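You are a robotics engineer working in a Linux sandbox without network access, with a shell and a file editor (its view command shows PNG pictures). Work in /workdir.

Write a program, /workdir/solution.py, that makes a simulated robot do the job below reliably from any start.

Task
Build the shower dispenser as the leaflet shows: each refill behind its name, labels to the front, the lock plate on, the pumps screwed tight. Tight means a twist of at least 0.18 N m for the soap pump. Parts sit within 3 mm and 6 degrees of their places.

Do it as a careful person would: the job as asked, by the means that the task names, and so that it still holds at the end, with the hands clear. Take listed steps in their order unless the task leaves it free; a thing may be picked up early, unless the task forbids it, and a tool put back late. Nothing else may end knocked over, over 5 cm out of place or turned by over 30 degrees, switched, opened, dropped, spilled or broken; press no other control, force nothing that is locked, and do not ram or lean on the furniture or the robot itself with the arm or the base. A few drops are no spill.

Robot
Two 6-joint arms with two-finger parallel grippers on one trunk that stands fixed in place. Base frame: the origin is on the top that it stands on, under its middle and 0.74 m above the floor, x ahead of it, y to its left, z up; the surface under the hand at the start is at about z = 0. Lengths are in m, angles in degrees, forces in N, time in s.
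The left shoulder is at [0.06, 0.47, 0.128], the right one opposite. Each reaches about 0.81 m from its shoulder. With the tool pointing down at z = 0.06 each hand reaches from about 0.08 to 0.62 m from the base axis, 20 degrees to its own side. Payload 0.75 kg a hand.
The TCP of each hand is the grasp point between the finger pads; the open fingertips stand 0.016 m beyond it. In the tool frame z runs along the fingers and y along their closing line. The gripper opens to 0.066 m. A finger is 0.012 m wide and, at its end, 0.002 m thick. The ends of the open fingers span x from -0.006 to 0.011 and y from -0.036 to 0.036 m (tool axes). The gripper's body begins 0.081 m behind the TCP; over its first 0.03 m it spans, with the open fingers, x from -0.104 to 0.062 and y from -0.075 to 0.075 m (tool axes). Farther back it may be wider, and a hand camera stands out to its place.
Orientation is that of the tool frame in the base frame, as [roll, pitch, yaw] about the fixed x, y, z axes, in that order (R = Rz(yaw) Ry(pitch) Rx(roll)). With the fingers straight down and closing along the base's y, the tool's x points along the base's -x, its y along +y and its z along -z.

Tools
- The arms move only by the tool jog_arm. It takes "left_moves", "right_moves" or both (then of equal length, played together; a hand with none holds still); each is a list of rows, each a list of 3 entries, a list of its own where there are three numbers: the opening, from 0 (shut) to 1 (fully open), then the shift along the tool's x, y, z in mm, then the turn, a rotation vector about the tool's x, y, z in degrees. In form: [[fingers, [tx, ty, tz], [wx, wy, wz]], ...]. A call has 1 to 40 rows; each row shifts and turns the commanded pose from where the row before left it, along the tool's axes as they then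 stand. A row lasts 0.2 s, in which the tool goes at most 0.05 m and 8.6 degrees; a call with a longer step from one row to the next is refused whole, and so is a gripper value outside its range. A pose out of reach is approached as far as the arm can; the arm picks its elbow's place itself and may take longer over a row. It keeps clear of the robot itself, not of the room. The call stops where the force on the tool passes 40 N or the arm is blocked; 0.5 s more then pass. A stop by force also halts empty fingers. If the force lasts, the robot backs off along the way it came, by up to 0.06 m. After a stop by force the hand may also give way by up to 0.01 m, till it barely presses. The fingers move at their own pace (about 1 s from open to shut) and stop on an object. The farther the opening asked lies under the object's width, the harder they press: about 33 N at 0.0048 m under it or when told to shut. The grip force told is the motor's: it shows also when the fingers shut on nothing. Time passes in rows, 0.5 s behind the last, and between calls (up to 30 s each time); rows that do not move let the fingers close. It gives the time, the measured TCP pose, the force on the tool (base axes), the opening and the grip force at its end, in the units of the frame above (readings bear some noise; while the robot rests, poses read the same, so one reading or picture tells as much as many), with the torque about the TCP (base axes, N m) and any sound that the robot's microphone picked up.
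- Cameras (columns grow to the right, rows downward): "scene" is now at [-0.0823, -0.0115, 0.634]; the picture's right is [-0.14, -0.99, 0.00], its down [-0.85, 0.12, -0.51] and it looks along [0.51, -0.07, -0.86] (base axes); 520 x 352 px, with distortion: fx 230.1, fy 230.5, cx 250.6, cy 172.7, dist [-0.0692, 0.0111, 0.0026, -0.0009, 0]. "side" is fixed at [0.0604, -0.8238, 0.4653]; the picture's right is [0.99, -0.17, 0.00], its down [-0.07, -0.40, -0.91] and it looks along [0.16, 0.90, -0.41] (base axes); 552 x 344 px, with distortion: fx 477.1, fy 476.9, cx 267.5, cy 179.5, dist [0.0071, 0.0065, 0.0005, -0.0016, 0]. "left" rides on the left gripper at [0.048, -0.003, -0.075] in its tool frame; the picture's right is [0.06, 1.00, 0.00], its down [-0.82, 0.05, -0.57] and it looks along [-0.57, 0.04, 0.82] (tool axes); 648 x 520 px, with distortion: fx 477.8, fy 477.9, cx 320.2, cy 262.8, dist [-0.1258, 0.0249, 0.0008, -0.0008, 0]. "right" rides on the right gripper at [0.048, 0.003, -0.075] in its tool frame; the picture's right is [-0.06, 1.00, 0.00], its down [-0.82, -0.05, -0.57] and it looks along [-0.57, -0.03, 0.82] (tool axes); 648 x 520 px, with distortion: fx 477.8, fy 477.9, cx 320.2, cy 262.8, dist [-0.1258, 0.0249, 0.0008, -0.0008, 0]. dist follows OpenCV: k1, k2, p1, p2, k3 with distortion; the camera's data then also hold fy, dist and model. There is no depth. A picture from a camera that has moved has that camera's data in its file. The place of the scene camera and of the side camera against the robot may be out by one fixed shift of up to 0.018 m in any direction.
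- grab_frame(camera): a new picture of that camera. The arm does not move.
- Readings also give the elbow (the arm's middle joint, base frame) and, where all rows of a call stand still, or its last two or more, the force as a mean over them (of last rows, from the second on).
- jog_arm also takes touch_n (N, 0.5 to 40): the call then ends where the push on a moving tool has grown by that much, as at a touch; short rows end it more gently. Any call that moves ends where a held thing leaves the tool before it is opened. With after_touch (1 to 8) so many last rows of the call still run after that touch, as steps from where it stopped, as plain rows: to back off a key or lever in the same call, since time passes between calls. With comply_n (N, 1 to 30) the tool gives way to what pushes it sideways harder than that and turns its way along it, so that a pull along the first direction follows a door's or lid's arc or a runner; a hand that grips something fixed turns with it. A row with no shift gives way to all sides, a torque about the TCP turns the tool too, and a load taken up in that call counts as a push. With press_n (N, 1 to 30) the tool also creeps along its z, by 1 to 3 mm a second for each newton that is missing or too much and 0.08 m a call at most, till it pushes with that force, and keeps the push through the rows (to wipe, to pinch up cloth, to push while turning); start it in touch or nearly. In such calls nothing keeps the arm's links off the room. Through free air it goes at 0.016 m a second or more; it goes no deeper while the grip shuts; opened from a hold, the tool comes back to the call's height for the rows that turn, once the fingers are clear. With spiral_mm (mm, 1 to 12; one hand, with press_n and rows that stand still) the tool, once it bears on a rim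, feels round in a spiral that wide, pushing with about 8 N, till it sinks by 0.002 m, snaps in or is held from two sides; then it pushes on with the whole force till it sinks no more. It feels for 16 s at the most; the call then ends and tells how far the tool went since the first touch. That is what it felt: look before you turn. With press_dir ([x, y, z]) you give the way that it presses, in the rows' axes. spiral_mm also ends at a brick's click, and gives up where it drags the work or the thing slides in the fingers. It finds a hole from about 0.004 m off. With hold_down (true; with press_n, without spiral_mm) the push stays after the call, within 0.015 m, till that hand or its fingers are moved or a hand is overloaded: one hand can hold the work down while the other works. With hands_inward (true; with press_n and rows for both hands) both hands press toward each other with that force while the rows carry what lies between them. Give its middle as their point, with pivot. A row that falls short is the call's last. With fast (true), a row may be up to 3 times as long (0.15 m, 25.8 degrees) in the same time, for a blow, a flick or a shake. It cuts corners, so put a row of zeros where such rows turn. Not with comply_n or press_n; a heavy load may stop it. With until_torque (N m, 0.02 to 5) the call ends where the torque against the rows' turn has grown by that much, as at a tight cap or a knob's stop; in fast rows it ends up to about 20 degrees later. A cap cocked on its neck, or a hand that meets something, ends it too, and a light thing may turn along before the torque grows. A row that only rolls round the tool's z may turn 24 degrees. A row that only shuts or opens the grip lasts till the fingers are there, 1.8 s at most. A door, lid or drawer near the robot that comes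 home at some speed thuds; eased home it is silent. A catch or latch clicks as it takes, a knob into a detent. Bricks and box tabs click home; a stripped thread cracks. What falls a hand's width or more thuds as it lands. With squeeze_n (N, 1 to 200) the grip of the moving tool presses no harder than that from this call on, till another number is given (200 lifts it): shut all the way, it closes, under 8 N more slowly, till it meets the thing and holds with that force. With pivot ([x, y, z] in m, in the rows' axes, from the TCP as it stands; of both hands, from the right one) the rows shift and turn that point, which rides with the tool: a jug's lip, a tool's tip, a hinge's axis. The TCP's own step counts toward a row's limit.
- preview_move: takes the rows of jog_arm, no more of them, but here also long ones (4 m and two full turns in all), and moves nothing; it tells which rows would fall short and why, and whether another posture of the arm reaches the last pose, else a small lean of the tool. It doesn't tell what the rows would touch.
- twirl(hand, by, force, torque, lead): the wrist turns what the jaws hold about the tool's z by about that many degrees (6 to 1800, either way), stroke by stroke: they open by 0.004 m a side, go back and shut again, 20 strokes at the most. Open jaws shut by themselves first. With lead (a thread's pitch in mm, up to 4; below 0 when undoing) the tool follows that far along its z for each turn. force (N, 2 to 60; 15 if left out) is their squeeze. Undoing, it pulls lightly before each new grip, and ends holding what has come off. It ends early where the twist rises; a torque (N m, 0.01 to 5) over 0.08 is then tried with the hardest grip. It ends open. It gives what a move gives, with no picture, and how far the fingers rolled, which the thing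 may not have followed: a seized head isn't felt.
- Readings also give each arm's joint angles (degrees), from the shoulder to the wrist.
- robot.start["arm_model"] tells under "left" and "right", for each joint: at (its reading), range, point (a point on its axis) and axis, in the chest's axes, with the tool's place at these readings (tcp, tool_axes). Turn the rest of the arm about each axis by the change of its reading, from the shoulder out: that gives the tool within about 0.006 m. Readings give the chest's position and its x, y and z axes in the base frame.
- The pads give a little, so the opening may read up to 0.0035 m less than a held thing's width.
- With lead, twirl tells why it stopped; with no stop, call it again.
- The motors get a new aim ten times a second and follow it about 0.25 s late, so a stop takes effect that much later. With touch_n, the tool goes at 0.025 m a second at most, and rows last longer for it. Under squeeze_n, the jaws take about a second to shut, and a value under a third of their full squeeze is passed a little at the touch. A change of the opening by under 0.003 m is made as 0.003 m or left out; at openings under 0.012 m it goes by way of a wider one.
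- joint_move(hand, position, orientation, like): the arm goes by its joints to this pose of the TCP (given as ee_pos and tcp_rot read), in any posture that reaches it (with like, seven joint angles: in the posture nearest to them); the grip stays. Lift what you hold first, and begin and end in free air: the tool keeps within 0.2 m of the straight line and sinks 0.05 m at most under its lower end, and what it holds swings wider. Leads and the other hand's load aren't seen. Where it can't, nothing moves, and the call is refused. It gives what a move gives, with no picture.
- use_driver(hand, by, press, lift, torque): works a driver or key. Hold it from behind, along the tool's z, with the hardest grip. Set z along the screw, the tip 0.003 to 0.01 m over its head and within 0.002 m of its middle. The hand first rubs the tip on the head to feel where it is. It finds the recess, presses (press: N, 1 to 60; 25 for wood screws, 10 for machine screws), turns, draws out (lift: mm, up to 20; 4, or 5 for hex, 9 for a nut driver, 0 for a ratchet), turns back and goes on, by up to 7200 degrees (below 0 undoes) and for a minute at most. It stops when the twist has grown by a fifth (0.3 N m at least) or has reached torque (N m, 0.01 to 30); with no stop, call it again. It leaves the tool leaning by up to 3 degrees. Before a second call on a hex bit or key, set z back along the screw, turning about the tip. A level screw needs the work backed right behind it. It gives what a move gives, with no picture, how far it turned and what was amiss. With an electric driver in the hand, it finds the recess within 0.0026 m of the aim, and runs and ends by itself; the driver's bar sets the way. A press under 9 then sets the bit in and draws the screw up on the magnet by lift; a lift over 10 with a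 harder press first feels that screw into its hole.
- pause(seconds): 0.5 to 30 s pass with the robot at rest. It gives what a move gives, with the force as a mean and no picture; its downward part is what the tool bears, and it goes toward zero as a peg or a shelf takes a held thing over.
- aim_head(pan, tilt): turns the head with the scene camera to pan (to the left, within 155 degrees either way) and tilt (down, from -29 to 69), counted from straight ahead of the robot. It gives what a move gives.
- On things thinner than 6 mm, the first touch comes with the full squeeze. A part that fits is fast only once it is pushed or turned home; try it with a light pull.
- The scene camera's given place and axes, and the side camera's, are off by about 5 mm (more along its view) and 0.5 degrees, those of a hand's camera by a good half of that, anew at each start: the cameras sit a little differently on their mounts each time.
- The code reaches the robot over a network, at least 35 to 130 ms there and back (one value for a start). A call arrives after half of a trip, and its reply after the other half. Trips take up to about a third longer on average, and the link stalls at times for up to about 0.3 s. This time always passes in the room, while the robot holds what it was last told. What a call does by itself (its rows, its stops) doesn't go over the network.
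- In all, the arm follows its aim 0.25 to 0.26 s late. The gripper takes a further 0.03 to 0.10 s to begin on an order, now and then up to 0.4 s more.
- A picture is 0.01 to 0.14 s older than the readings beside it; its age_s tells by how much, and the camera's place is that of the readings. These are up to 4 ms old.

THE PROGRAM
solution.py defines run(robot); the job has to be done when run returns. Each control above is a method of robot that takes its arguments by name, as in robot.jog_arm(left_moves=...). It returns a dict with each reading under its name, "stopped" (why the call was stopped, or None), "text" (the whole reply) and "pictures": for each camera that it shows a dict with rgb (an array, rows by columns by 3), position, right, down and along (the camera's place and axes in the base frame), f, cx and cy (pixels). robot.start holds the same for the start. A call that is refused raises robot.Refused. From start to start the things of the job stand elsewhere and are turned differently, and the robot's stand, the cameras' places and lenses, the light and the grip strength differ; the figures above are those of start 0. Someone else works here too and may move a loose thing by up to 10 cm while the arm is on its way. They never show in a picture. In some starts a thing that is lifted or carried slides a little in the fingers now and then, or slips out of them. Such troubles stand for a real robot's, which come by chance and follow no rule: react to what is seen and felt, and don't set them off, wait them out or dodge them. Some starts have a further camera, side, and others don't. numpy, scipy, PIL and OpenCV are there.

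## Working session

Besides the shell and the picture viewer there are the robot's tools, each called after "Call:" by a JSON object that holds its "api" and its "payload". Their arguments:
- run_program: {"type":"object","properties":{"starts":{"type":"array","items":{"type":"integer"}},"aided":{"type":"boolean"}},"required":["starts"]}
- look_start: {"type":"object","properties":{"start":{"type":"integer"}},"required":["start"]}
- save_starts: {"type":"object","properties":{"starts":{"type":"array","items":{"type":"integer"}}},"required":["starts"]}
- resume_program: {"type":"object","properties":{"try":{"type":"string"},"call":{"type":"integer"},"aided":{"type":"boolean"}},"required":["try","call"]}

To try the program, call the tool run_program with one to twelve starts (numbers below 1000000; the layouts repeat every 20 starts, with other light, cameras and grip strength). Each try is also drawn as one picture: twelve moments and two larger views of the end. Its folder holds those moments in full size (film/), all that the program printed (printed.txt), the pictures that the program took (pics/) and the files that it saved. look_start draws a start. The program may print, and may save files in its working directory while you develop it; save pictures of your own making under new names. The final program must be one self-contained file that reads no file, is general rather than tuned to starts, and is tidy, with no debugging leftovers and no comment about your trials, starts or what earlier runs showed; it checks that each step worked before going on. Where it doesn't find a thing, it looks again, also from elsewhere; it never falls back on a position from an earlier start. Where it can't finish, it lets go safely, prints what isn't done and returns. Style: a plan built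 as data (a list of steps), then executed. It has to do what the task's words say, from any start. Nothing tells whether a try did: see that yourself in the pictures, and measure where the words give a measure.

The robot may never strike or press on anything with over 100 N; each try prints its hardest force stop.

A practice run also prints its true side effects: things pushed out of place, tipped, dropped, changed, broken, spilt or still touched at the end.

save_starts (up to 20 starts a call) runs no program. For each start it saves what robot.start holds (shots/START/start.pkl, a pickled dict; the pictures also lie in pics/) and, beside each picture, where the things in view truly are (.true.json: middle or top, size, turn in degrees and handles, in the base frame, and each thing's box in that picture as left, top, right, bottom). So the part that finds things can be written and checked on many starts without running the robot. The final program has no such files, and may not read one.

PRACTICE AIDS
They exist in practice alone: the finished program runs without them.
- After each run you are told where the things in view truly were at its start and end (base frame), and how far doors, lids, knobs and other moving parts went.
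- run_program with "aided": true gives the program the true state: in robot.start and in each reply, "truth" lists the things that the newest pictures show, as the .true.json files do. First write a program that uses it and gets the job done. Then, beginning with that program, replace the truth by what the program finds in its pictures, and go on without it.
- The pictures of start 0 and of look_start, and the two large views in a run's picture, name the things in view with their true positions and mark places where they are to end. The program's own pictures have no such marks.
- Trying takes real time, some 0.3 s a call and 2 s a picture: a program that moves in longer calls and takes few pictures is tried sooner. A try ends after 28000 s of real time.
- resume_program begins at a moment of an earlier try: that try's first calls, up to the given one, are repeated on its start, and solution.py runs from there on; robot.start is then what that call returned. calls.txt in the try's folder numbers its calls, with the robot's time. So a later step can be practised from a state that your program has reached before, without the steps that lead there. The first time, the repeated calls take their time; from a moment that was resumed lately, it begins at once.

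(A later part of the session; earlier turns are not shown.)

View /workdir/runs/033_start225/film.png

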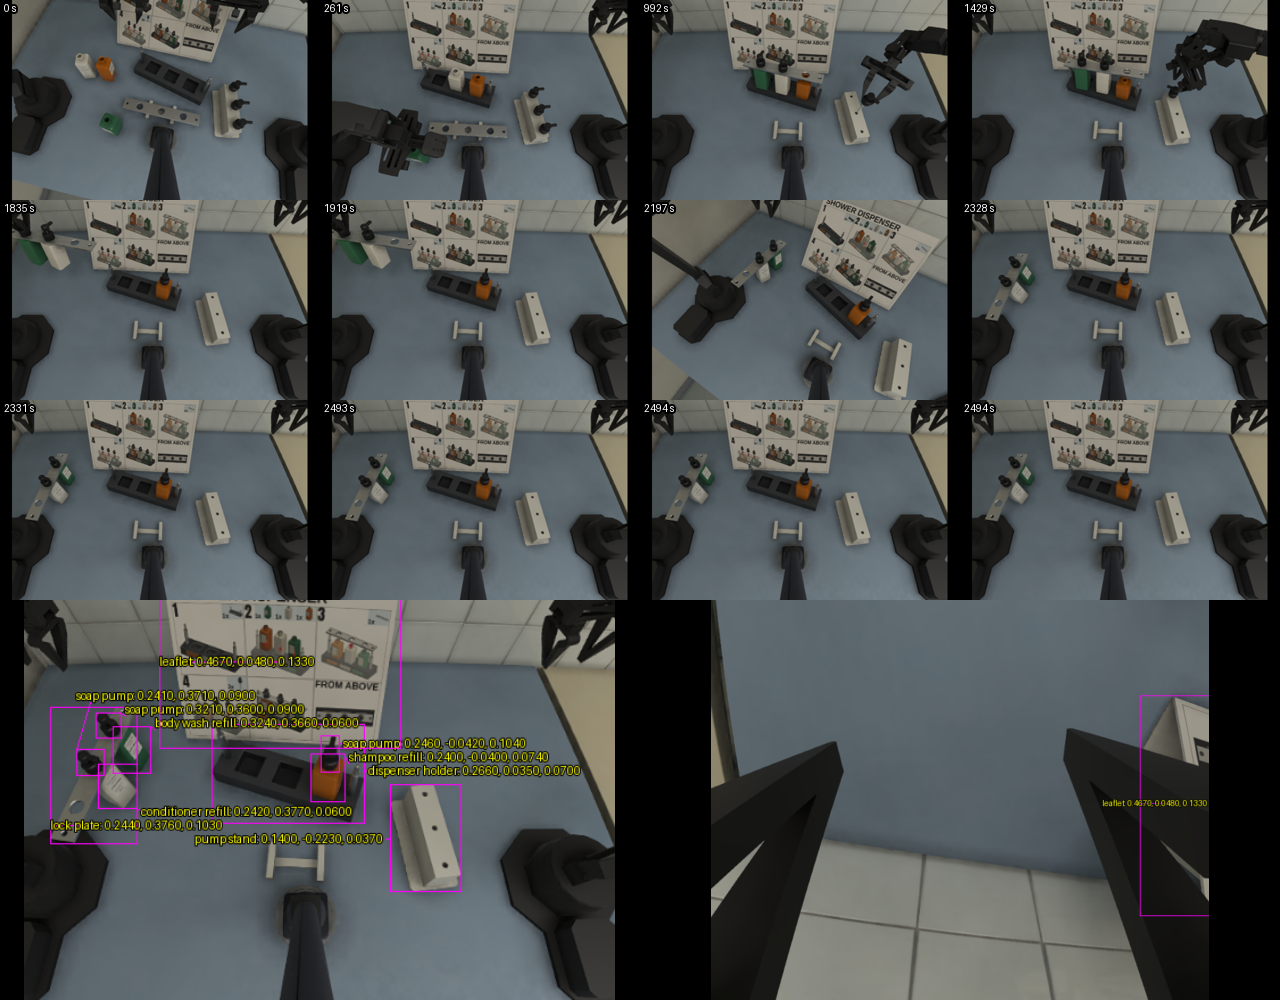

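```bash
cd /workdir; sed -n 260,562p runs/033_start225/spy.txt | cut -c1-200; ls runs/033_start225 | head -30; ls runs/033_start225/*.jpg | wc -l
```

```text
#704   see pump 0.15 *pump 0.73{-1.0 2.6 3.7 0.4 t9/10}
#704 SLID pump [ 0.02  0.11 -0.78] 6
set a pump on the shampoo: the pump doesn't go in
#708  set_down pump on shampoo [239.2  -37.11  60.02]
#710   see pump 0.22 holde 0.77 *pump 0.68{2.2 0.7 2.3 -0.3 t6/7} condi 0.28 lock  0.52
#710 SLID pump [-0.29  0.18  1.67] 4
#711   vague 1.85
#715   see pump 0.32 *pump 0.72{-1.9 3.1 2.8 -0.3 t5/5} holde 0.88 condi 0.17 lock  0.37
#715   lower from [ 1.42  8.52 94.24 -0.22  0.22 -0.04]
#731   lowered [ 3.54 -1.2  13.49 -0.64 -2.44  0.24] [1.7, 0.9, 13.7]
#732   see *pump 0.73{-3.6 2.6 2.1 -0.4 t10/9} pump 0.23 condi 0.19 lock  0.46 holde 0.45
#732 SLID pump [ 0.06 -0.1   0.02] 7
#733   peek
#736   see *holde 0.44{-2.5 3.8 0.0 -0.3 t0/0} pump 0.58 lock  0.29 pump 0.20
#739   see pump 0.24 holde 0.80 lock  0.23 *pump 0.73{-2.8 3.6 2.3 -0.3 t4/3} pump 0.35 condi 0.24 body  0.24
#739   lower from [ 5.11  4.08 94.7  -2.72 -1.53 -0.  ]
#745   lowered [ 7.55  3.66 88.24 -0.79 -1.52  0.55] [2.5, 2.5, 17.9]
#746   see pump 0.30 *pump 0.76{-3.9 2.0 -0.3 -0.2 t7/6} holde 0.85 lock  0.28 condi 0.29 pump 0.19 body  0.31
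#746 SLID pump [ 0.24 -0.18  1.58] 5
#747   peek
#750   see *holde 0.61{-2.8 4.4 0.0 -0.0 t0/0} shamp 0.25 pump  0.86 pump 0.13 pump 0.20 condi 0.02 lock  0.10
#753   see pump 0.13 holde 0.59 pump 0.32 lock  0.17 *pump 0.54{-2.5 -3.6 2.0 -1.4 t6/13} body  0.48 condi 0.27
#753 SLID pump [ 3.   -0.92 -1.94] 8
#753   lower from [ 2.28 -7.5  97.9  -8.59 -2.65 -1.04]
#760   lowered [ 4.02  4.77 84.74 -0.88 -1.37  0.23] [1.8, 3.0, 12.0]
#761   see pump 0.19 *pump 0.76{-2.7 3.2 2.3 -0.0 t10/10} holde 0.66 condi 0.10 lock  0.26
#761 SLID pump [-3.02  1.14  0.43] 8
#762   peek
#765   see pump  0.76 *holde 0.56{0.0 -3.0 0.1 0.3 t0/0} pump 0.21 pump 0.57 shamp 0.22 lock  0.19 condi 0.29
#768   see pump 0.30 *pump 0.83{-0.9 3.1 2.5 0.2 t4/3} holde 0.59 lock  0.15 condi 0.38 pump  0.76
#768   lower from [ 2.98  0.76 93.29 -1.95 -1.14  0.26]
#782   lowered [ 3.97  0.03 11.66 -0.61 -2.27  0.06] [1.0, 1.2, 10.2]
#783   see *pump 0.75{-2.4 3.8 2.6 -0.0 t6/6} pump 0.21 lock  0.53
#784   peek
#787   see *holde 0.50{1.5 -1.1 0.1 0.2 t0/0} pump  0.81 pump 0.12 pump 0.63 lock  0.18
#790   see pump 0.17 *pump 0.84{0.9 1.0 2.8 0.1 t3/4} holde 0.51 lock  0.13 condi 0.38 pump  0.32
#790   lower from [ 1.44  1.72 93.28 -1.74 -0.3  -0.46]
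#805   lowered [ 3.71 -1.27 10.64 -0.3  -2.27  0.  ] [-0.9, 2.4, 14.9]
#806   see *pump 0.78{-4.0 4.1 2.3 -0.1 t8/7} pump 0.22 lock  0.56
#807   peek
#810   see pump  0.74 *holde 0.51{1.1 -1.6 0.1 -0.2 t0/0} pump 0.67 shamp 0.14 pump 0.20 lock  0.09
#814   see pump 0.13 *pump 0.74{1.8 3.0 3.0 -0.3 t3/2} holde 0.55 condi 0.06 lock  0.13 pump  0.68
#814   lower from [ 0.47  2.3  93.61 -2.15 -0.28  0.59]
#823   lowered [ 2.44  5.38 76.3  -0.42 -1.45  0.03] [3.7, 7.0, 7.1]
#824   see pump 0.13 *pump 0.74{-2.8 4.6 2.7 0.1 t6/5} holde 0.17 lock  0.17 condi 0.14
set a pump on the shampoo: the pump doesn't go in
#828  set_down pump on pump stand [ 204.26 -210.59   11.88]
#830   see *pump  0.92{-2.4 3.4 -0.1 0.2 t0/0} *pump 0.85{-1.4 3.2 2.3 0.1 t2/2}
#831   vague 2.31
#831   peek
#834   see *pump  0.93{-2.4 3.3 -0.1 0.2 t0/0} pump 0.86
#836   see *pump  0.93{-2.4 3.3 -0.1 0.2 t0/0} *pump 0.82{-1.6 2.9 2.5 0.2 t1/1}
#836   lower from [-2.33  1.81 74.62 -0.28  0.89 -1.01]
#847   lowered [ 1.57 -4.12  2.55 -1.29 -0.26  0.04] [-2.7, -3.2, 14.7]
#848   see *pump  0.82{-0.3 4.2 -0.1 0.2 t0/0} *pump 0.66{-1.4 5.1 2.1 0.9 t1/2}
#851   see pump  0.86 *pump 0.73{-1.2 3.9 1.5 -0.1 t3/3}
#851   set [ 0.52 -0.48  1.94  2.28 -1.47 -1.94]
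#851  pick pump right tilt 0
#855   see *pump 0.73{-1.4 4.2 1.5 -0.1 t3/3} pump  0.84
#858   see *pump 0.73{-1.5 4.3 1.5 -0.1 t3/3} pump  0.86
#862   see *pump 0.77{-0.7 4.0 1.6 0.0 t3/3} pump  0.80
#862   picked 0.0297 in hand [-0.6   0.93  0.48  0.61  0.39 -0.08]
#862  set_down pump on shampoo [241.82 -42.56  59.79]
#867   see *shamp 0.74{-1.3 7.8 0.4 -0.8 t2/0} *pump 0.84{-0.4 5.3 5.8 -0.1 t5/5} pump  0.59 lock  0.25
#868   vague 1.67
#871   see *pump 0.83{-1.9 4.2 2.9 -0.5 t2/1} pump  0.38 *shamp 0.66{-0.8 7.4 2.1 -0.5 t2/0} lock  0.32 pump 0.18
#871   lower from [ 3.48  0.98 93.84  1.1   0.93 -0.44]
#884   lowered [ 4.35 -0.71 14.62 -0.32 -2.13  0.13] [1.6, 5.3, 14.7]
#885   see *pump 0.84{-2.1 4.0 2.1 0.3 t4/3} lock  0.17
#886   peek
#889   see pump 0.20 *holde 0.53{5.5 8.6 0.0 -1.4 t0/0} pump 0.82 lock  0.11
#893   see *pump 0.81{-1.0 5.1 2.6 0.1 t3/2} pump  0.60 *shamp 0.73{0.4 8.1 2.6 -0.4 t3/0} lock  0.11
#893   lower from [ 3.32 -1.25 94.84 -0.26 -0.1   0.2 ]
#905   lowered [ 2.38 -1.02 14.4  -0.28 -1.46 -0.41] [0.9, 2.3, 15.3]
#906   see *pump 0.82{-2.4 4.6 3.1 -0.4 t4/4} lock  0.14
#907   peek
#910   see *holde 0.50{4.2 6.7 0.0 -1.5 t0/0} pump 0.84 pump 0.17 shamp 0.19 lock  0.11 pump  0.36
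#916   see *pump 0.82{-1.7 4.4 3.1 -0.4 t3/2} pump  0.68 lock  0.18 *shamp 0.73{-0.3 7.5 2.5 -0.5 t2/0}
#916   lower from [ 0.75 -0.19 94.59 -0.54 -0.29 -0.18]
#928   lowered [ 1.9  -0.45 13.83 -0.37 -1.05 -0.03] [1.7, 1.3, 15.4]
#929   see *pump 0.81{-1.7 4.6 2.6 -0.5 t4/3} lock  0.09
#930   peek
#933   see pump 0.24 *holde 0.49{5.0 7.7 -0.0 -1.9 t0/0} pump 0.81 lock  0.11 pump 0.26
#936   see *pump 0.81{-1.1 4.5 2.9 0.3 t2/2} pump  0.66 lock  0.27 *shamp 0.73{-0.3 7.9 2.4 -0.7 t2/0}
#936   lower from [ 3.94 -0.11 95.4  -0.    0.22 -0.36]
#951   lowered [ 2.74 -0.91 12.95 -0.52 -2.09 -0.04] [1.9, 2.6, 15.3]
#952   see *pump 0.80{-1.5 5.5 3.2 -0.3 t7/7} lock  0.21
#953   peek
#956   see pump 0.17 *holde 0.52{6.7 9.0 -0.0 -1.8 t0/0} pump 0.80 lock  0.01 pump  0.22
#959   see *pump 0.83{-0.9 5.2 2.6 -0.6 t2/1} pump  0.57 *shamp 0.71{0.5 8.1 2.8 -0.6 t2/0} lock  0.27
#959   lower from [ 3.11 -3.13 93.71  0.04  0.23 -0.87]
#972   lowered [ 0.91 -1.86  0.66 -0.62 -0.73 -0.12] [3.1, 2.6, 12.5]
#973   see *pump 0.76{-2.2 5.2 3.1 -0.5 t1/0} lock  0.16
#976   see *pump 0.78{-0.4 6.4 3.7 0.1 t1/0} lock  0.18 pump  0.65
#976   set [-0.37  0.3   0.86  0.59  0.93  1.39]
#976 t=1591 cpu=286 STEP screw the shampoo pump tight
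#978   see *pump 0.81{-0.8 6.5 4.1 0.0 t1/0} pump  0.57 lock  0.37
screw the shampoo pump tight: the arm fell short
#997   see *pump 0.79{-0.0 8.1 5.5 0.5 t1/0} pump  0.68 lock  0.45
screw the shampoo pump tight: the pump is turned otherwise than it seemed
#1003   see *pump 0.80{-1.2 7.3 4.9 0.1 t1/0} pump  0.61 lock  0.43 shamp 0.89 holde 0.19
#1016   see *pump 0.77{-1.0 6.0 5.9 -0.5 t1/0} pump  0.69 lock  0.25 holde 0.38
#1016   stroke ['right'] now 617 guess 619 z 34.4 tight False []
#1020   see *pump 0.74{-0.9 5.8 4.9 -0.4 t1/0} pump 0.26 pump 0.12 holde 0.56 lock  0.20
#1030   see *pump 0.84{-1.6 5.3 5.0 0.5 t1/0} lock  0.10 holde 0.90
#1030   stroke ['right'] now 700 guess 700 z 32.6 tight False []
#1032   see *pump 0.80{-1.5 5.2 5.1 0.5 t1/0} lock  0.18 holde 0.83
#1050   see *pump 0.80{-1.9 5.8 4.9 0.1 t1/0} lock  0.11 pump 0.13
#1050   stroke ['right'] now 722 guess 725 z 32.4 tight True [0.19, 0.2, 0.25, 0.26, 0.3, 0.33, 0.32, 0.33, 0.33, 0.43, 0.67]
#1050 t=1729 cpu=294 STEP see that the pumps have stayed tight
#1053   see *pump 0.86{-2.3 5.8 4.9 0.2 t1/0} lock  0.15 holde 0.74 pump 0.15 pump 0.11 pump  0.64
#1053   REVIEW sham -0.3 sd 0.7 True
#1055   see *pump 0.19{-9.7 6.8 -15.7 -11.5 t1/20} pump 0.20 lock  0.11 holde 0.25 body  0.03 condi 0.23
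see that the pumps have stayed tight: the pump is not where it was
#1059   detect pump 0.63 ('body wash', array([299.63, 104.73, 123.  ]), '', 7)
#1062   see holde 0.51 pump 0.20 lock  0.18 body  0.14 pump 0.87
#1062   detect pump+ 0.63 (None, array([303.61, 116.05, 125.12]), 'askew', 22)
#1062  pick pump left tilt 20
#1066   see *pump 0.73{-3.6 7.0 2.4 51.8 t20/20} lock  0.08 pump 0.13 holde 0.09
#1069   see *pump 0.68{-3.5 7.0 2.4 52.0 t20/20} lock  0.06 pump 0.31
#1073   see *pump 0.53{-4.0 7.0 1.8 51.6 t19/19} lock  0.15 body  0.14 pump 0.08 holde 0.11
#1073   picked 0.0297 in hand [-2.1  -2.5  -1.15 -1.41  0.96 -0.09]
#1073  set_down pump on body wash [292.18 114.9   52.97]
#1075   see *pump 0.50{2.3 7.4 1.0 51.7 t2/3} pump 0.06 lock  0.09 pump 0.36 holde 0.19
#1076   vague 1.65
#1078   see *pump 0.51{2.3 7.2 1.4 50.7 t1/1} pump 0.08 pump 0.24 lock  0.10 holde 0.17
#1078   lower from [ 1.43  0.08 95.47  0.23 -0.11 -0.07]
#1095   lowered [-4.01 -2.69 20.24 -1.6   1.67  0.31] [3.3, -4.7, 8.6]
#1096   see *pump 0.68{2.7 7.4 1.1 60.2 t0/0} lock  0.17
#1096 SLID pump [-0.16 -0.18 -0.1 ] 5
#1097   peek
#1100   see pump 0.49 lock  0.13 *holde 0.21{0.1 5.0 0.0 -0.3 t0/0} body  0.25 pump  0.02 pump 0.03
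see that the pumps have stayed tight: the holder is not where it was
#1104   detect holder 0.87 (None, array([261.41,  37.69,  72.8 ]), '', 1)
#1104  set_down pump on body wash [288.41 112.5   52.79]
#1107   see pump 0.14 *pump 0.51{2.3 7.1 1.7 56.5 t12/11} pump 0.31 lock  0.26
#1107 SLID pump [-0.28 -0.35  0.02] 13
#1108   vague 3.36
#1108   peek
#1113   see pump 0.51 *holde 0.28{-3.6 2.6 0.0 -0.2 t0/0} lock  0.19 body  0.11
see that the pumps have stayed tight: the holder is not where it was
#1119   detect holder 0.84 (None, array([262.02,  37.1 ,  70.86]), '', 0)
#1119  set_down pump on body wash [288.34 112.17  52.82]
#1122   see *pump 0.51{2.3 7.8 1.5 57.0 t1/1} pump 0.08 lock  0.13 *body  0.13{-6.4 4.2 -96.2 34.5 t0/1} pump 0.19 condi 0.51
see that the pumps have stayed tight: the body wash is not where it was
#1125  set_down pump on body wash [287.56 112.3   52.83]
#1128   see *pump 0.57{2.9 8.1 1.6 62.0 t1/1} pump 0.12 lock  0.20 *body  0.17{-3.4 2.2 -96.2 36.5 t0/1}
see that the pumps have stayed tight: the body wash is not where it was
#1131  set_down pump on body wash [287.56 112.3   52.83]
#1134   see *pump 0.60{3.7 7.5 1.6 60.8 t1/1} lock  0.24 pump 0.14 *body  0.24{-3.4 3.2 -96.2 41.5 t0/1} holde 0.35
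see that the pumps have stayed tight: the body wash is not where it was
#1137  set_down pump on body wash [287.56 112.3   52.83]
#1140   see *pump 0.55{2.7 7.7 1.7 61.6 t0/0} lock  0.22 pump 0.14 *body  0.18{-4.4 3.2 -95.2 39.5 t0/0} holde 0.35
see that the pumps have stayed tight: the body wash is not where it was
#1143  set_down pump on body wash [287.56 112.3   52.83]
#1146   see *pump 0.60{2.7 7.4 2.0 61.1 t1/1} lock  0.22 *body  0.25{-4.4 3.2 -95.2 40.5 t0/1} pump 0.14 holde 0.35
see that the pumps have stayed tight: the body wash is not where it was
FAILED see that the pumps have stayed tight
#1149 t=1919 cpu=356 STEP clear the hands
#1149 SHED pump
#1150   lower from [ 5.56 -2.42 50.73 -0.57 -0.36  0.13]
#1160   lowered [ 4.15  0.26 33.03 -0.97 -0.59  0.6 ] [-1.5, 3.9, 20.7]
#1166   detect pump 0.55 ('body wash', array([276.65, 128.4 , 116.68]), '', 6)
#1168   see lock  0.43 pump  0.88 pump 0.41 pump 0.88 body  0.30 shamp 0.83 holde 0.79
#1168   detect pump 0.52 (None, array([321.63, 443.28,  14.88]), '', 94)
#1170   see lock  0.46 pump 0.29 pump 0.85 body  0.20 holde 0.91 pump  0.89
#1170   detect pump 0.47 ('body wash', array([289.27, 126.1 , 118.65]), '', 2)
#1172   see 
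#1172   detect pump+ 0.57 (None, array([237.08, 374.06,  93.65]), 'askew', 2)
#1174   see holde 0.73
#1174   detect pump+ 0.48 (None, array([240.56, 356.21, -25.38]), 'askew', 16)
#1176   see holde 0.81
#1176   detect pump+ 0.40 (None, array([325.68, 364.92,  90.36]), 'askew', 1)
#1178   see 
#1178   detect pump+ 0.49 (None, array([238.38, 376.08,  86.33]), 'askew', 6)
#1180   see holde 0.76 lock  0.16 pump 0.03 body  0.14
#1180   detect pump 0.29 (None, array([349.25, 383.12,   7.93]), '', 97)
#1182   see pump  0.19 body  0.07 holde 0.95
#1182   detect pump 0.31 (None, array([10.27, 46.09, 14.65]), '', 91)
#1184   see pump  0.45 lock  0.44 pump 0.85 pump 0.16 holde 0.54 condi 0.52 shamp 0.71 body  0.26
#1184   detect pump 0.40 ('pump stand', array([ 196.06, -219.5 ,   76.06]), '', 3)
#1187   see pump 0.75 holde 0.73 lock  0.20
#1187   detect pump 0.26 (None, array([269.18, -54.42,  19.27]), '', 86)
#1189   see holde 0.75 pump 0.31 pump 0.85 lock  0.22 pump  0.88 body  0.08
#1189   detect pump 0.32 (None, array([263.64, 186.86,  15.13]), '', 90)
#1191   see 
#1191   detect pump 0.26 (None, array([ 609.73, -314.14,    9.37]), '', 94)
#1192 t=2172 cpu=556 STEP see the right fingers
#1194   see lock  0.37 pump 0.91 pump 0.25 body  0.29 shamp 0.64 condi 0.38
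#1194   detect leaflet 0.85 (None, array([493.11,  51.16, 112.61]), '', 29)
#1194   detect holder 0.84 (None, array([263.76,  38.94,  71.3 ]), '', 1)
#1194   detect pump stand 0.91 (None, array([ 140.62, -221.69,   32.33]), '', 2)
#1194   detect pump 0.55 ('body wash', array([277.19, 130.34, 116.87]), '', 6)
#1196   see pump 0.38 pump 0.87 body  0.39 shamp 0.81 holde 0.88 lock  0.33 pump  0.80
#1196   detect pump 0.51 (None, array([317.72, 439.47,  14.03]), '', 93)
#1198   see lock  0.44 pump 0.34 pump 0.90 body  0.19 holde 0.91 pump  0.89
#1198   detect pump 0.48 ('body wash', array([298.58, 128.97, 123.97]), '', 2)
#1200   see holde 0.36 lock  0.44
#1200   detect pump 0.33 (None, array([403.17, 418.73,   4.81]), '', 92)
#1202   see pump 0.45 lock  0.33 pump 0.89 condi 0.17 holde 0.78 pump  0.66
#1202   detect pump 0.35 (None, array([ 107.76, -168.84,   17.37]), '', 87)
#1204   see lock  0.11 holde 0.53 body  0.18
#1204   detect pump 0.43 (None, array([ 585.19, -562.03,   29.77]), '', 78)
#1209   see pump 0.17 holde 0.59 lock  0.26 pump 0.76
#1209   detect pump 0.34 (None, array([262.05, -55.48,  20.02]), '', 87)
#1211   see holde 0.85 pump 0.75 lock  0.19 pump 0.09 pump  0.91 shamp 0.82 condi 0.02 body  0.05
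#1211   detect pump 0.32 (None, array([261.42, 372.03,  14.86]), '', 93)
#1213   see pump  0.86
#1213   detect pump 0.24 (None, array([ 621.65, -194.77,   11.44]), '', 91)
#1214 t=2285 cpu=654 STEP see the left fingers
#1215 t=2285 cpu=654 STEP look over the pumps
#1217   see holde 0.70 *pump  0.81{-3.0 4.0 -0.0 0.1 t0/0} lock  0.47 shamp 0.66
#1219   see *pump  0.91{-3.4 4.3 0.0 0.1 t0/0}
#1219 t=2296 cpu=655 STEP look over the holder
#1223   see pump 0.10 lock  0.12 body  0.17 pump 0.63 *holde 0.88{-3.2 3.9 -0.0 0.0 t0/0} condi 0.05
#1225   see pump 0.10 lock  0.12 pump 0.81 body  0.08 *holde 0.77{-3.1 4.0 -0.0 0.0 t0/0} condi 0.02
#1225 t=2304 cpu=656 STEP look over the holder
#1230   see pump  0.49 pump 0.85 pump 0.16 lock  0.49 *holde 0.58{-2.8 3.5 0.0 0.0 t0/0} shamp 0.75 condi 0.46 body  0.31
#1232   see pump 0.86 pump 0.16 lock  0.28 pump  0.41 *holde 0.73{-2.6 3.1 0.0 0.0 t0/0} shamp 0.70 body  0.05 condi 0.05
#1232 t=2319 cpu=657 STEP read the names
#1232 t=2319 cpu=657 STEP find the shampoo label
#1232 t=2319 cpu=657 STEP find the body wash label
#1232 t=2319 cpu=657 STEP find the conditioner label
 signs {0: {-80: 'shampoo', 0: 'conditioner', 80: 'body wash'}, 3.141592653589793: {-80: 'conditioner', 0: 'conditioner', 80: 'conditioner'}} ink {'shampoo': {0: [1.0, 1.0]}, 'body wash': {0: [0.0], 1
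#1232 t=2319 cpu=657 STEP put the shampoo behind its name
#1232 t=2319 cpu=657 STEP put the conditioner behind its name
#1232 t=2319 cpu=657 STEP put the body wash behind its name
#1232 t=2319 cpu=657 STEP see the shampoo label in front
#1232 t=2319 cpu=657 STEP see the conditioner label in front
#1232 t=2319 cpu=657 STEP see the body wash label in front
#1232 t=2319 cpu=657 STEP put the lock plate on
#1232 t=2319 cpu=657 STEP set a pump on the body wash
set a pump on the body wash: no grasp leads there
#1236   see pump 0.37 body  0.45 holde 0.89 pump  0.55 lock  0.42 pump 0.86
set a pump on the body wash: no grasp leads there
set a pump on the body wash: no grasp leads there
set a pump on the body wash: no grasp leads there
set a pump on the body wash: no grasp leads there
set a pump on the body wash: no grasp leads there
set a pump on the body wash: no grasp leads there
set a pump on the body wash: no grasp leads there
FAILED set a pump on the body wash
#1243 t=2326 cpu=660 STEP clear the hands
#1243 t=2326 cpu=660 STEP see the right fingers
#1245   see pump 0.87 pump 0.22 body  0.28 shamp 0.69 condi 0.33 lock  0.36
#1245   detect leaflet 0.84 (None, array([492.92,  50.11, 110.46]), '', 29)
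#1245   detect holder 0.86 (None, array([263.25,  37.47,  70.32]), '', 1)
#1245   detect pump stand 0.92 (None, array([ 139.95, -223.35,   32.22]), '', 2)
#1245   detect pump 0.55 ('body wash', array([276.9 , 128.93, 115.92]), '', 7)
#1247   see body  0.43 shamp 0.70 holde 0.85 lock  0.32 pump  0.80 pump 0.27 pump 0.89
#1247   detect pump 0.51 (None, array([301.01, 471.59,  15.09]), '', 86)
#1249   see lock  0.43 pump 0.34 pump 0.85 body  0.25 holde 0.92 pump  0.89
#1249   detect pump 0.60 (None, array([ 594.45, -183.63,   10.96]), '', 95)
#1251   see pump 0.23 lock  0.26 body  0.30 pump 0.93 holde 0.65
#1251   detect pump 0.32 (None, array([382.36, 390.89,   7.47]), '', 93)
#1253   see holde 0.87 pump  0.70 lock  0.16
#1253   detect pump 0.39 (None, array([106.48,   8.38,  12.8 ]), '', 88)
#1255   see holde 0.62 lock  0.28 body  0.17 condi 0.18 pump 0.23
#1255   detect pump 0.36 ('body wash', array([289.27, 123.92, 111.25]), '', 2)
#1258   see holde 0.50 lock  0.15 body  0.16 pump 0.72
#1258   detect pump 0.34 ('body wash', array([289.23, 103.95, 111.17]), '', 1)
#1260   see holde 0.67 pump 0.79 pump  0.80 lock  0.27 shamp 0.69 condi 0.04
#1260   detect pump 0.26 (None, array([61.72, -1.03, 13.79]), '', 87)
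#1262   see pump  0.87
#1262   detect pump 0.24 (None, array([ 590.51, -177.8 ,    9.63]), '', 95)
#1263 t=2451 cpu=765 STEP see the left fingers
#1264 t=2451 cpu=765 STEP look over the pumps
#1266   see holde 0.92 *pump  0.98{-3.1 1.8 0.2 -0.2 t0/0}
#1268   see *pump  0.81{-3.4 1.7 0.2 -0.2 t0/0} holde 0.99
#1268 t=2463 cpu=766 STEP look over the holder
#1270   see lock  0.07 pump 0.82 pump 0.12 *holde 0.84{-4.2 1.3 -0.3 -0.1 t0/0} body  0.14 condi 0.12 shamp 0.69
#1272   see pump 0.10 lock  0.18 pump 0.73 body  0.10 *holde 0.91{-4.5 2.1 -0.3 0.0 t0/0} condi 0.04
#1272 t=2468 cpu=767 STEP look over the holder
#1277   see *holde 0.77{-4.1 2.0 -0.3 -0.1 t0/0} pump 0.16 lock  0.15 condi 0.21
#1279   see pump 0.13 *holde 0.89{-4.2 2.3 -0.3 -0.2 t0/0} lock  0.08 pump 0.58 body  0.19
#1279 t=2484 cpu=768 STEP read the names
#1279 t=2484 cpu=768 STEP find the shampoo label
#1279 t=2484 cpu=768 STEP find the body wash label
#1279 t=2484 cpu=768 STEP find the conditioner label
 signs {0: {-80: 'shampoo', 0: 'conditioner', 80: 'body wash'}, 3.141592653589793: {-80: 'conditioner', 0: 'conditioner', 80: 'conditioner'}} ink {'shampoo': {0: [1.0, 1.0]}, 'body wash': {0: [0.0], 1
#1279 t=2484 cpu=768 STEP put the shampoo behind its name
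#1279 t=2484 cpu=768 STEP put the conditioner behind its name
#1279 t=2484 cpu=768 STEP put the body wash behind its name
#1279 t=2484 cpu=768 STEP see the shampoo label in front
#1279 t=2484 cpu=768 STEP see the conditioner label in front
#1279 t=2484 cpu=768 STEP see the body wash label in front
#1279 t=2484 cpu=768 STEP put the lock plate on
#1279 t=2484 cpu=768 STEP set a pump on the body wash
set a pump on the body wash: no grasp leads there
#1283   see pump 0.32 body  0.38 holde 0.89 pump  0.84 lock  0.37 pump 0.90
set a pump on the body wash: no grasp leads there
set a pump on the body wash: no grasp leads there
set a pump on the body wash: no grasp leads there
set a pump on the body wash: no grasp leads there
set a pump on the body wash: no grasp leads there
set a pump on the body wash: no grasp leads there
set a pump on the body wash: no grasp leads there
FAILED set a pump on the body wash
#1290 t=2492 cpu=770 STEP clear the hands
The conditioner pump is screwed on by 728 degrees, with 0.39 N m.
The shampoo pump is screwed on by 722 degrees, with 0.47 N m.
Not done: set a pump on the body wash; screw the body wash pump tight; see that the pumps have stayed tight
END calls 1291 cpu 770
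calls.txt
film
film.png
log.pkl
pics
printed.txt
solution.py
spy.txt
v008.jpg
v012.jpg
v014.jpg
v016.jpg
v018.jpg
v023.jpg
v025.jpg
v033.jpg
v039.jpg
v041.jpg
v043.jpg
v050.jpg
v054.jpg
v056.jpg
v058.jpg
v063.jpg
v068.jpg
v073.jpg
v077.jpg
v082.jpg
v093.jpg
v096.jpg
229
```

```bash
cd /workdir; cat src/i_hands.py
```

```text
# ---------------------------------------------------------------- handling

THREAD_TURN, THREAD_PITCH = 728, 0.003
RUN_IN, OVERRUN = 28, 18
START_PRESS, CATCH_TURN = 0.003, 22
MOST_PUSH = 15
TIGHT_TWIST, FIRM_TWIST = 0.18, 0.3
NUDGES = ((0, 0, 0), (0, 0, 0), (1.5, 0, 0), (-1.5, 0, 0), (0, 1.5, 0.5), (0, -1.5, -0.5))
VAGUE = {"bottle": 0.8 * MM, "plate": 0.8 * MM, "pump": 2 * MM}


@dataclass
class Thread:
    """How a pump is screwed onto its bottle."""
    set_at: float  # the spout's heading when it was set on
    turn: float = 0  # the degrees screwed since
    end: float = THREAD_TURN  # the degrees at which it is expected to stop
    drag: float = 0.2  # the twist that is read while it runs freely
    twist: float = 0  # the most twist beyond that in the last stroke
    tight: bool = False


class Hands:
    """Takes things, sets them into their places and screws the pumps on."""

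    def __init__(self, room, arms, eyes):
        self.room, self.arms, self.eyes = room, arms, eyes
        self.threads, self.seen_tight, self.misfits, self.relayed = {}, set(), [], False

    def close_on(self, arm, thing, goal, second_look):
        """Brings the open fingers round a thing, to the pose that goal gives, and shuts them."""
        arm.width = width_at(thing, inv(thing.pose()) @ goal())
        arm.set_grip(arm.width + SPARE)
        planned = goal()
        arm.travel(backed(arm, planned))
        self.eyes.look(arm, thing)
        if apart(planned, goal())[1] > 20 * DEG:
            raise Trouble(f"the {thing.name} is turned otherwise than it seemed")
        if second_look:
            self.eyes.glance()
            arm.straight(backed(arm, goal(), 0.025))
            arm.settle(backed(arm, goal(), 0.025), tries=2)
            self.eyes.look(arm, thing)
        else:
            arm.settle(backed(arm, goal()), tolerance=3 * MM, tries=2)
        arm.unreached.append(goal())
        arm.straight(goal())
        if np.linalg.norm(arm.miss(goal(), PAD)) > 0.013:
            raise Trouble(f"the way to the {thing.name} is blocked")
        arm.settle(goal())
        arm.unreached.pop()
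        arm.set_grip(0)
        if not arm.gripping():
            thing.lose()
            raise Trouble(f"the fingers didn't close on the {thing.name}")

    @staticmethod
    def jostle(place):
        """What has been pressed on may have slid a little."""
        if place.parent:
            place.parent.root().loosen(spread(1.5, 1.5, 0, 0, 0, 0.5))

    def let_go(self, arm, thing, place):
        arm.set_grip(arm.width + SPARE)
        thing.put(place)
        self.jostle(place)
        arm.straight(backed(arm, arm.pose()))
        self.eyes.look(arm, thing)

    def pick(self, arm, thing, grasp):
        self.close_on(arm, thing, lambda: thing.pose() @ grasp, second_look=True)
        self.room.note_rest()
        clear = thing.pose()[2, 3] + max(thing.place.depth + HOVER, 0.03)
        along_pads = log(inv(arm.pose()) @ thing.pose() @ grasp) * (1, 0, 1, 0, 1, 0)
        thing.put(Place(arm.tool, exp(along_pads) @ inv(grasp), IN_GRIP[thing.kind]))
        arm.doubts = 0
        arm.joints.loosen(np.full(6, 0.1 * DEG))
        for _ in range(3):
            if thing.pose()[2, 3] < clear - 0.008:
                arm.straight(raised(arm.pose(), clear - thing.pose()[2, 3]))
                self.eyes.look(arm, thing)

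    @staticmethod
    def lower(arm, thing, target, depth):
        """Lowers a held thing toward its target, steering it, till it sinks no more."""
        seat, foot = target @ inv(thing.local), thing.local[:3, 3]
        height, trim, stuck = -arm.miss(seat, foot)[2], np.zeros(3), 0
        while stuck < (1 if height < 0.003 or arm.wrench()[0][2] > MOST_PUSH else 4) and height > -0.006:
            free = height > depth + 0.006
            step = 0.004 if height > depth - 0.006 else 0.015 if 0.025 < height < depth - 0.015 else 0.008
            arm.straight(pose(trim) @ raised(seat, height - step - 0.002 * stuck), step=0.004, free=free)
            miss = arm.miss(seat, foot)
            if not free:
                trim = np.clip(trim + 0.6 * miss * (1, 1, 0), -0.004, 0.004)
            stuck = stuck + 1 if height + miss[2] < 0.001 else 0
            height = -miss[2]

    def set_down(self, arm, thing, place):
        """Sets a thing into its place; where the fingertips reach below it, it slides the last bit by itself."""
        subjects = [thing] + [place.parent] * (place.parent is not None)

        def hover():
            return place.hover() @ inv(thing.local)

        arm.travel(hover())
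        thing.loosen(IN_GRIP[thing.kind] / 3)
        self.eyes.look(arm, *subjects)
        self.eyes.glance()
        for tries, (x, y, turn) in enumerate(NUDGES):
            if joint_room(arm, [hover(), place.pose() @ inv(thing.local)], JOINT_STOPS) < 0:
                break
            if place.parent and (tries or self.room.vagueness(place, thing) > VAGUE[thing.kind]):
                self.eyes.peek(arm, place.parent.root())
                arm.travel(hover())
            arm.settle(hover(), thing.local[:3, 3])
            self.eyes.look(arm, *subjects)
            short = max(0.002 - (inv(thing.local) @ FINGERTIP)[2], 0) if place.parent else 0
            self.lower(arm, thing, place.pose() @ exp(spread(x, y, short / MM, 0, 0, turn)), place.depth - short)
            thing.loosen(IN_GRIP[thing.kind] / 3)
            self.eyes.look(arm, *subjects)
            if not place.parent or -0.006 < thing.pose()[2, 3] - place.pose()[2, 3] < max(0.005, short + 0.003):
                return self.let_go(arm, thing, place)
            arm.straight(hover())
            self.jostle(place)
        self.misfits.append(thing)
        raise Trouble(f"the {thing.name} doesn't go in")

    def best_move(self, thing, places):
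        """The move that brings a thing to one of the places, or nearer to that."""
        stuck = self.misfits.count(thing) >= 2
        direct = None if stuck else plan_move(self.arms, thing, places)
        if direct and (direct[0] < 3 or thing.held() or self.relayed):
            return direct
        stops = self.room.stops(thing)
        relay = plan_move(self.arms, thing, places, stops)
        if relay and not (direct and direct[0] < relay[0] + 0.7):
            return relay
        return direct or plan_move(self.arms, thing, places + stops[:48], self.room.beds(thing))

    def bring(self, things, places):
        """Brings the handiest of the things to one of the places, or to a stop on the way."""
        for arm in self.arms:
            if arm.load():
                if arm.load() not in things or arm.doubts > 1:
                    return self.put_aside()
                things = [arm.load()]
        moves = [(*move, thing) for thing in things if thing.place and not self.room.pinned(thing)
                 for move in [self.best_move(thing, places)] if move]
        if not moves:
            self.put_aside()
            for thing in things:
                if thing.place and not thing.parent:
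                    thing.lose()
            raise Trouble("no grasp leads there")
        _, arm, grasp, place, thing = cheapest(moves)[0]
        if not arm.load():
            self.pick(arm, thing, grasp)
        self.set_down(arm, thing, place)
        self.misfits, self.relayed = [], place not in places

    def shed(self, arm, thing):
        """Lowers a thing as it hangs onto a free spot till it touches, and lets it go."""
        attitude = pose(R=thing.pose()[:3, :3]) @ pose(-thing.shape.centre())
        attitude = raised(attitude, -apply(attitude, thing.shape.corners())[..., 2].min())
        move = plan_move([arm], thing, [], self.room.spots(thing, attitude))
        if move is None:
            raise Trouble(f"the {thing.name} can't be set down")
        arm.travel(raised(move[3].pose(), 0.05) @ inv(thing.local))
        self.lower(arm, thing, move[3].pose(), 0.04)
        arm.open_wide()
        thing.lose()
        arm.straight(backed(arm, arm.pose()))

    def put_aside(self):
        """Sets down whatever is held, upright if that can be done."""
        for arm in self.arms:
            thing = arm.load()
            sure = thing and arm.doubts < 2 and self.misfits.count(thing) < 3
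            move = sure and plan_move([arm], thing, [], self.room.stops(thing))
            if move:
                self.set_down(arm, thing, move[3])
            elif thing:
                self.shed(arm, thing)

    def screwed(self, bottle):
        """The degrees by which the pump on a bottle has been turned since it was set on."""
        spout = heading(self.room.pump_on(bottle).local)
        thread = self.threads.setdefault(bottle, Thread(spout))
        return thread.turn + wrap(thread.set_at - spout - thread.turn * DEG) / DEG

    @staticmethod
    def twist(arm):
        """The torque against a clockwise turn about the pads."""
        force, torque = arm.wrench()
        return (torque - np.cross(arm.pose()[:3, :3] @ PAD, force))[2]

    @staticmethod
    def helix(start, turn, step):
        """The degrees and the tool's pose at each step of a clockwise stroke."""
        return [(angle, raised(about(apply(start, PAD), -Z * angle * DEG) @ start, -THREAD_PITCH * angle / 360))
                for angle in np.linspace(0, turn, int(turn / step) + 2)[1:]]

    def tighten(self, arm, thread, turn, least):
        """Turns in small steps, past the least degrees only till the twist is firm or has been up for a while.

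        Gives whether it is firm at the end.
        """
        angles, poses = zip(*self.helix(arm.joints.pose(), turn, 2.5))
        twists = []
        for angle, aim in zip(angles, arm.aims_for(map(arm.joints.angles_for, poses))):
            arm.jog([aim] * 2)
            twists.append(self.twist(arm))
            drag = min(np.percentile(twists, 25), thread.drag)
            firm = twists[-1] - drag > FIRM_TWIST
            if angle > least and (firm or max(twists[:-4], default=0) - drag > TIGHT_TWIST):
                break
        thread.drag, thread.twist = drag, max(twists) - drag
        return firm

    def screw(self, bottle):
        """One stroke on a bottle's pump: a long one, or near the thread's end a slow one that tightens.

        The pump is tight if it stops where its end was expected, under a firm twist or as the fingers slip on it.
        """
        pump, before = self.room.pump_on(bottle), self.screwed(bottle)
        thread, left = self.threads[bottle], self.threads[bottle].end - before
        last = left < RUN_IN + 15
        ahead = max(left, 0) if left > -8 else 70
        wanted = ahead + OVERRUN if last else left - RUN_IN
        stroke = plan_stroke(self.arms, pump, wanted, OVERRUN + 10 if last else 0)
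        if stroke is None:
            raise Trouble("the pump can't be reached")
        arm, grasp, turn = stroke
        self.seen_tight.clear()
        self.close_on(arm, pump, lambda: upright_at(pump) @ grasp, second_look=False)
        start, firm, thread.twist = arm.joints.pose(), False, 0
        if last:
            firm = self.tighten(arm, thread, turn, max(left - 5, 12))
        else:
            pressed, slow = (raised(start, -START_PRESS), min(CATCH_TURN, turn)) if before < 30 else (start, 0)
            way = self.helix(pressed, slow, 0.8) + [at for at in self.helix(pressed, turn, STROKE_STEP) if at[0] > slow]
            arm.go([T for _, T in way], free=False, until_torque=0.3)
        rolled = (15 - heading(arm.joints.pose() @ inv(start)) / DEG) % 360 - 15
        followed = np.clip(ahead, rolled - OVERRUN, rolled) if last else rolled
        thread.turn = before + followed
        sunk = min(thread.turn, THREAD_TURN) / 360 * THREAD_PITCH
        local = pose((LOOSE_PUMP - sunk) * Z) @ turned(Z * (heading(pump.local) - followed * DEG))
        self.let_go(arm, pump, Place(bottle, local, spread(1, 1, 2, 1.5, 1.5, 10), pump.place.depth))
        after = self.screwed(bottle)
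        thread.tight = abs(after - thread.end) < 6 and (firm or (thread.twist > TIGHT_TWIST and abs(left) < 4))
        stalled = firm or after - before < min(20, turn / 2)
        thread.end = after if stalled else max(thread.end, THREAD_TURN)

    def review(self, bottle):
        """Looks whether the spout of a tight pump still points as it did."""
        pump, thread = self.room.pump_on(bottle), self.threads[bottle]
        arm = self.eyes.go_and_see(self.arms, [apply(pump.pose(), SPOUT.centre())])
        if arm is None:
            raise Trouble("the pump can't be looked at")
        pump.loosen(spread(0, 0, 0, 0, 0, 60))
        self.eyes.look(arm, pump)
        if self.room.doubt(pump, bottle)[5, 5] < (3 * DEG) ** 2:
            thread.tight = abs(self.screwed(bottle) - thread.end) < 6
            if thread.tight:
                self.seen_tight.add(bottle)

    def recover(self):
        """Gets both hands clear after a mishap, and looks what it has shifted."""
        for arm in self.arms:
            if not arm.parked:
                if arm.load():
                    arm.straight(overhead(arm.side, arm.pose(), arm.pose()[2, 3] + 0.03))
                else:
                    if arm.grip == 0 and arm.opening > 0.004:
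                        arm.set_grip(arm.opening + SPARE)
                    arm.straight(backed(arm, arm.pose(), 0.04))
                arm.park()
        self.eyes.glance()
```

```bash
cd /workdir; cat > tmp/mont.py <<'E'
import sys, cv2, numpy as np
d=sys.argv[1]; ns=sys.argv[3:]
ims=[]
for n in ns:
    im=cv2.imread(f'{d}/v{int(n):03d}.jpg'); 
    im=cv2.resize(im,(648,520)); cv2.putText(im,n,(10,30),0,1,(0,255,255),2); ims.append(im)
while len(ims)%3: ims.append(np.zeros_like(ims[0]))
cv2.imwrite(sys.argv[2], np.vstack([np.hstack(ims[i:i+3]) for i in range(0,len(ims),3)]))
E
python tmp/mont.py runs/033_start225 tmp/m.png 415 431 438 454 458 465 484 488 491; sed -n 480,500p runs/033_start225/calls.txt | cut -c1-250
```

```text
480 831.1 s jog_arm
481 832.5 s jog_arm
482 834.1 s jog_arm
483 835.6 s jog_arm
484 835.7 s grab_frame
485 839.4 s jog_arm
486 839.5 s grab_frame
487 841.6 s jog_arm
488 841.6 s grab_frame
489 844.4 s jog_arm
490 845.3 s jog_arm
491 845.4 s grab_frame
492 848.9 s jog_arm
493 855.3 s jog_arm
494 855.4 s grab_frame
495 868.6 s jog_arm
496 868.7 s grab_frame
497 880.0 s jog_arm
498 886.4 s jog_arm
499 886.4 s grab_frame
500 892.5 s grab_frame
```

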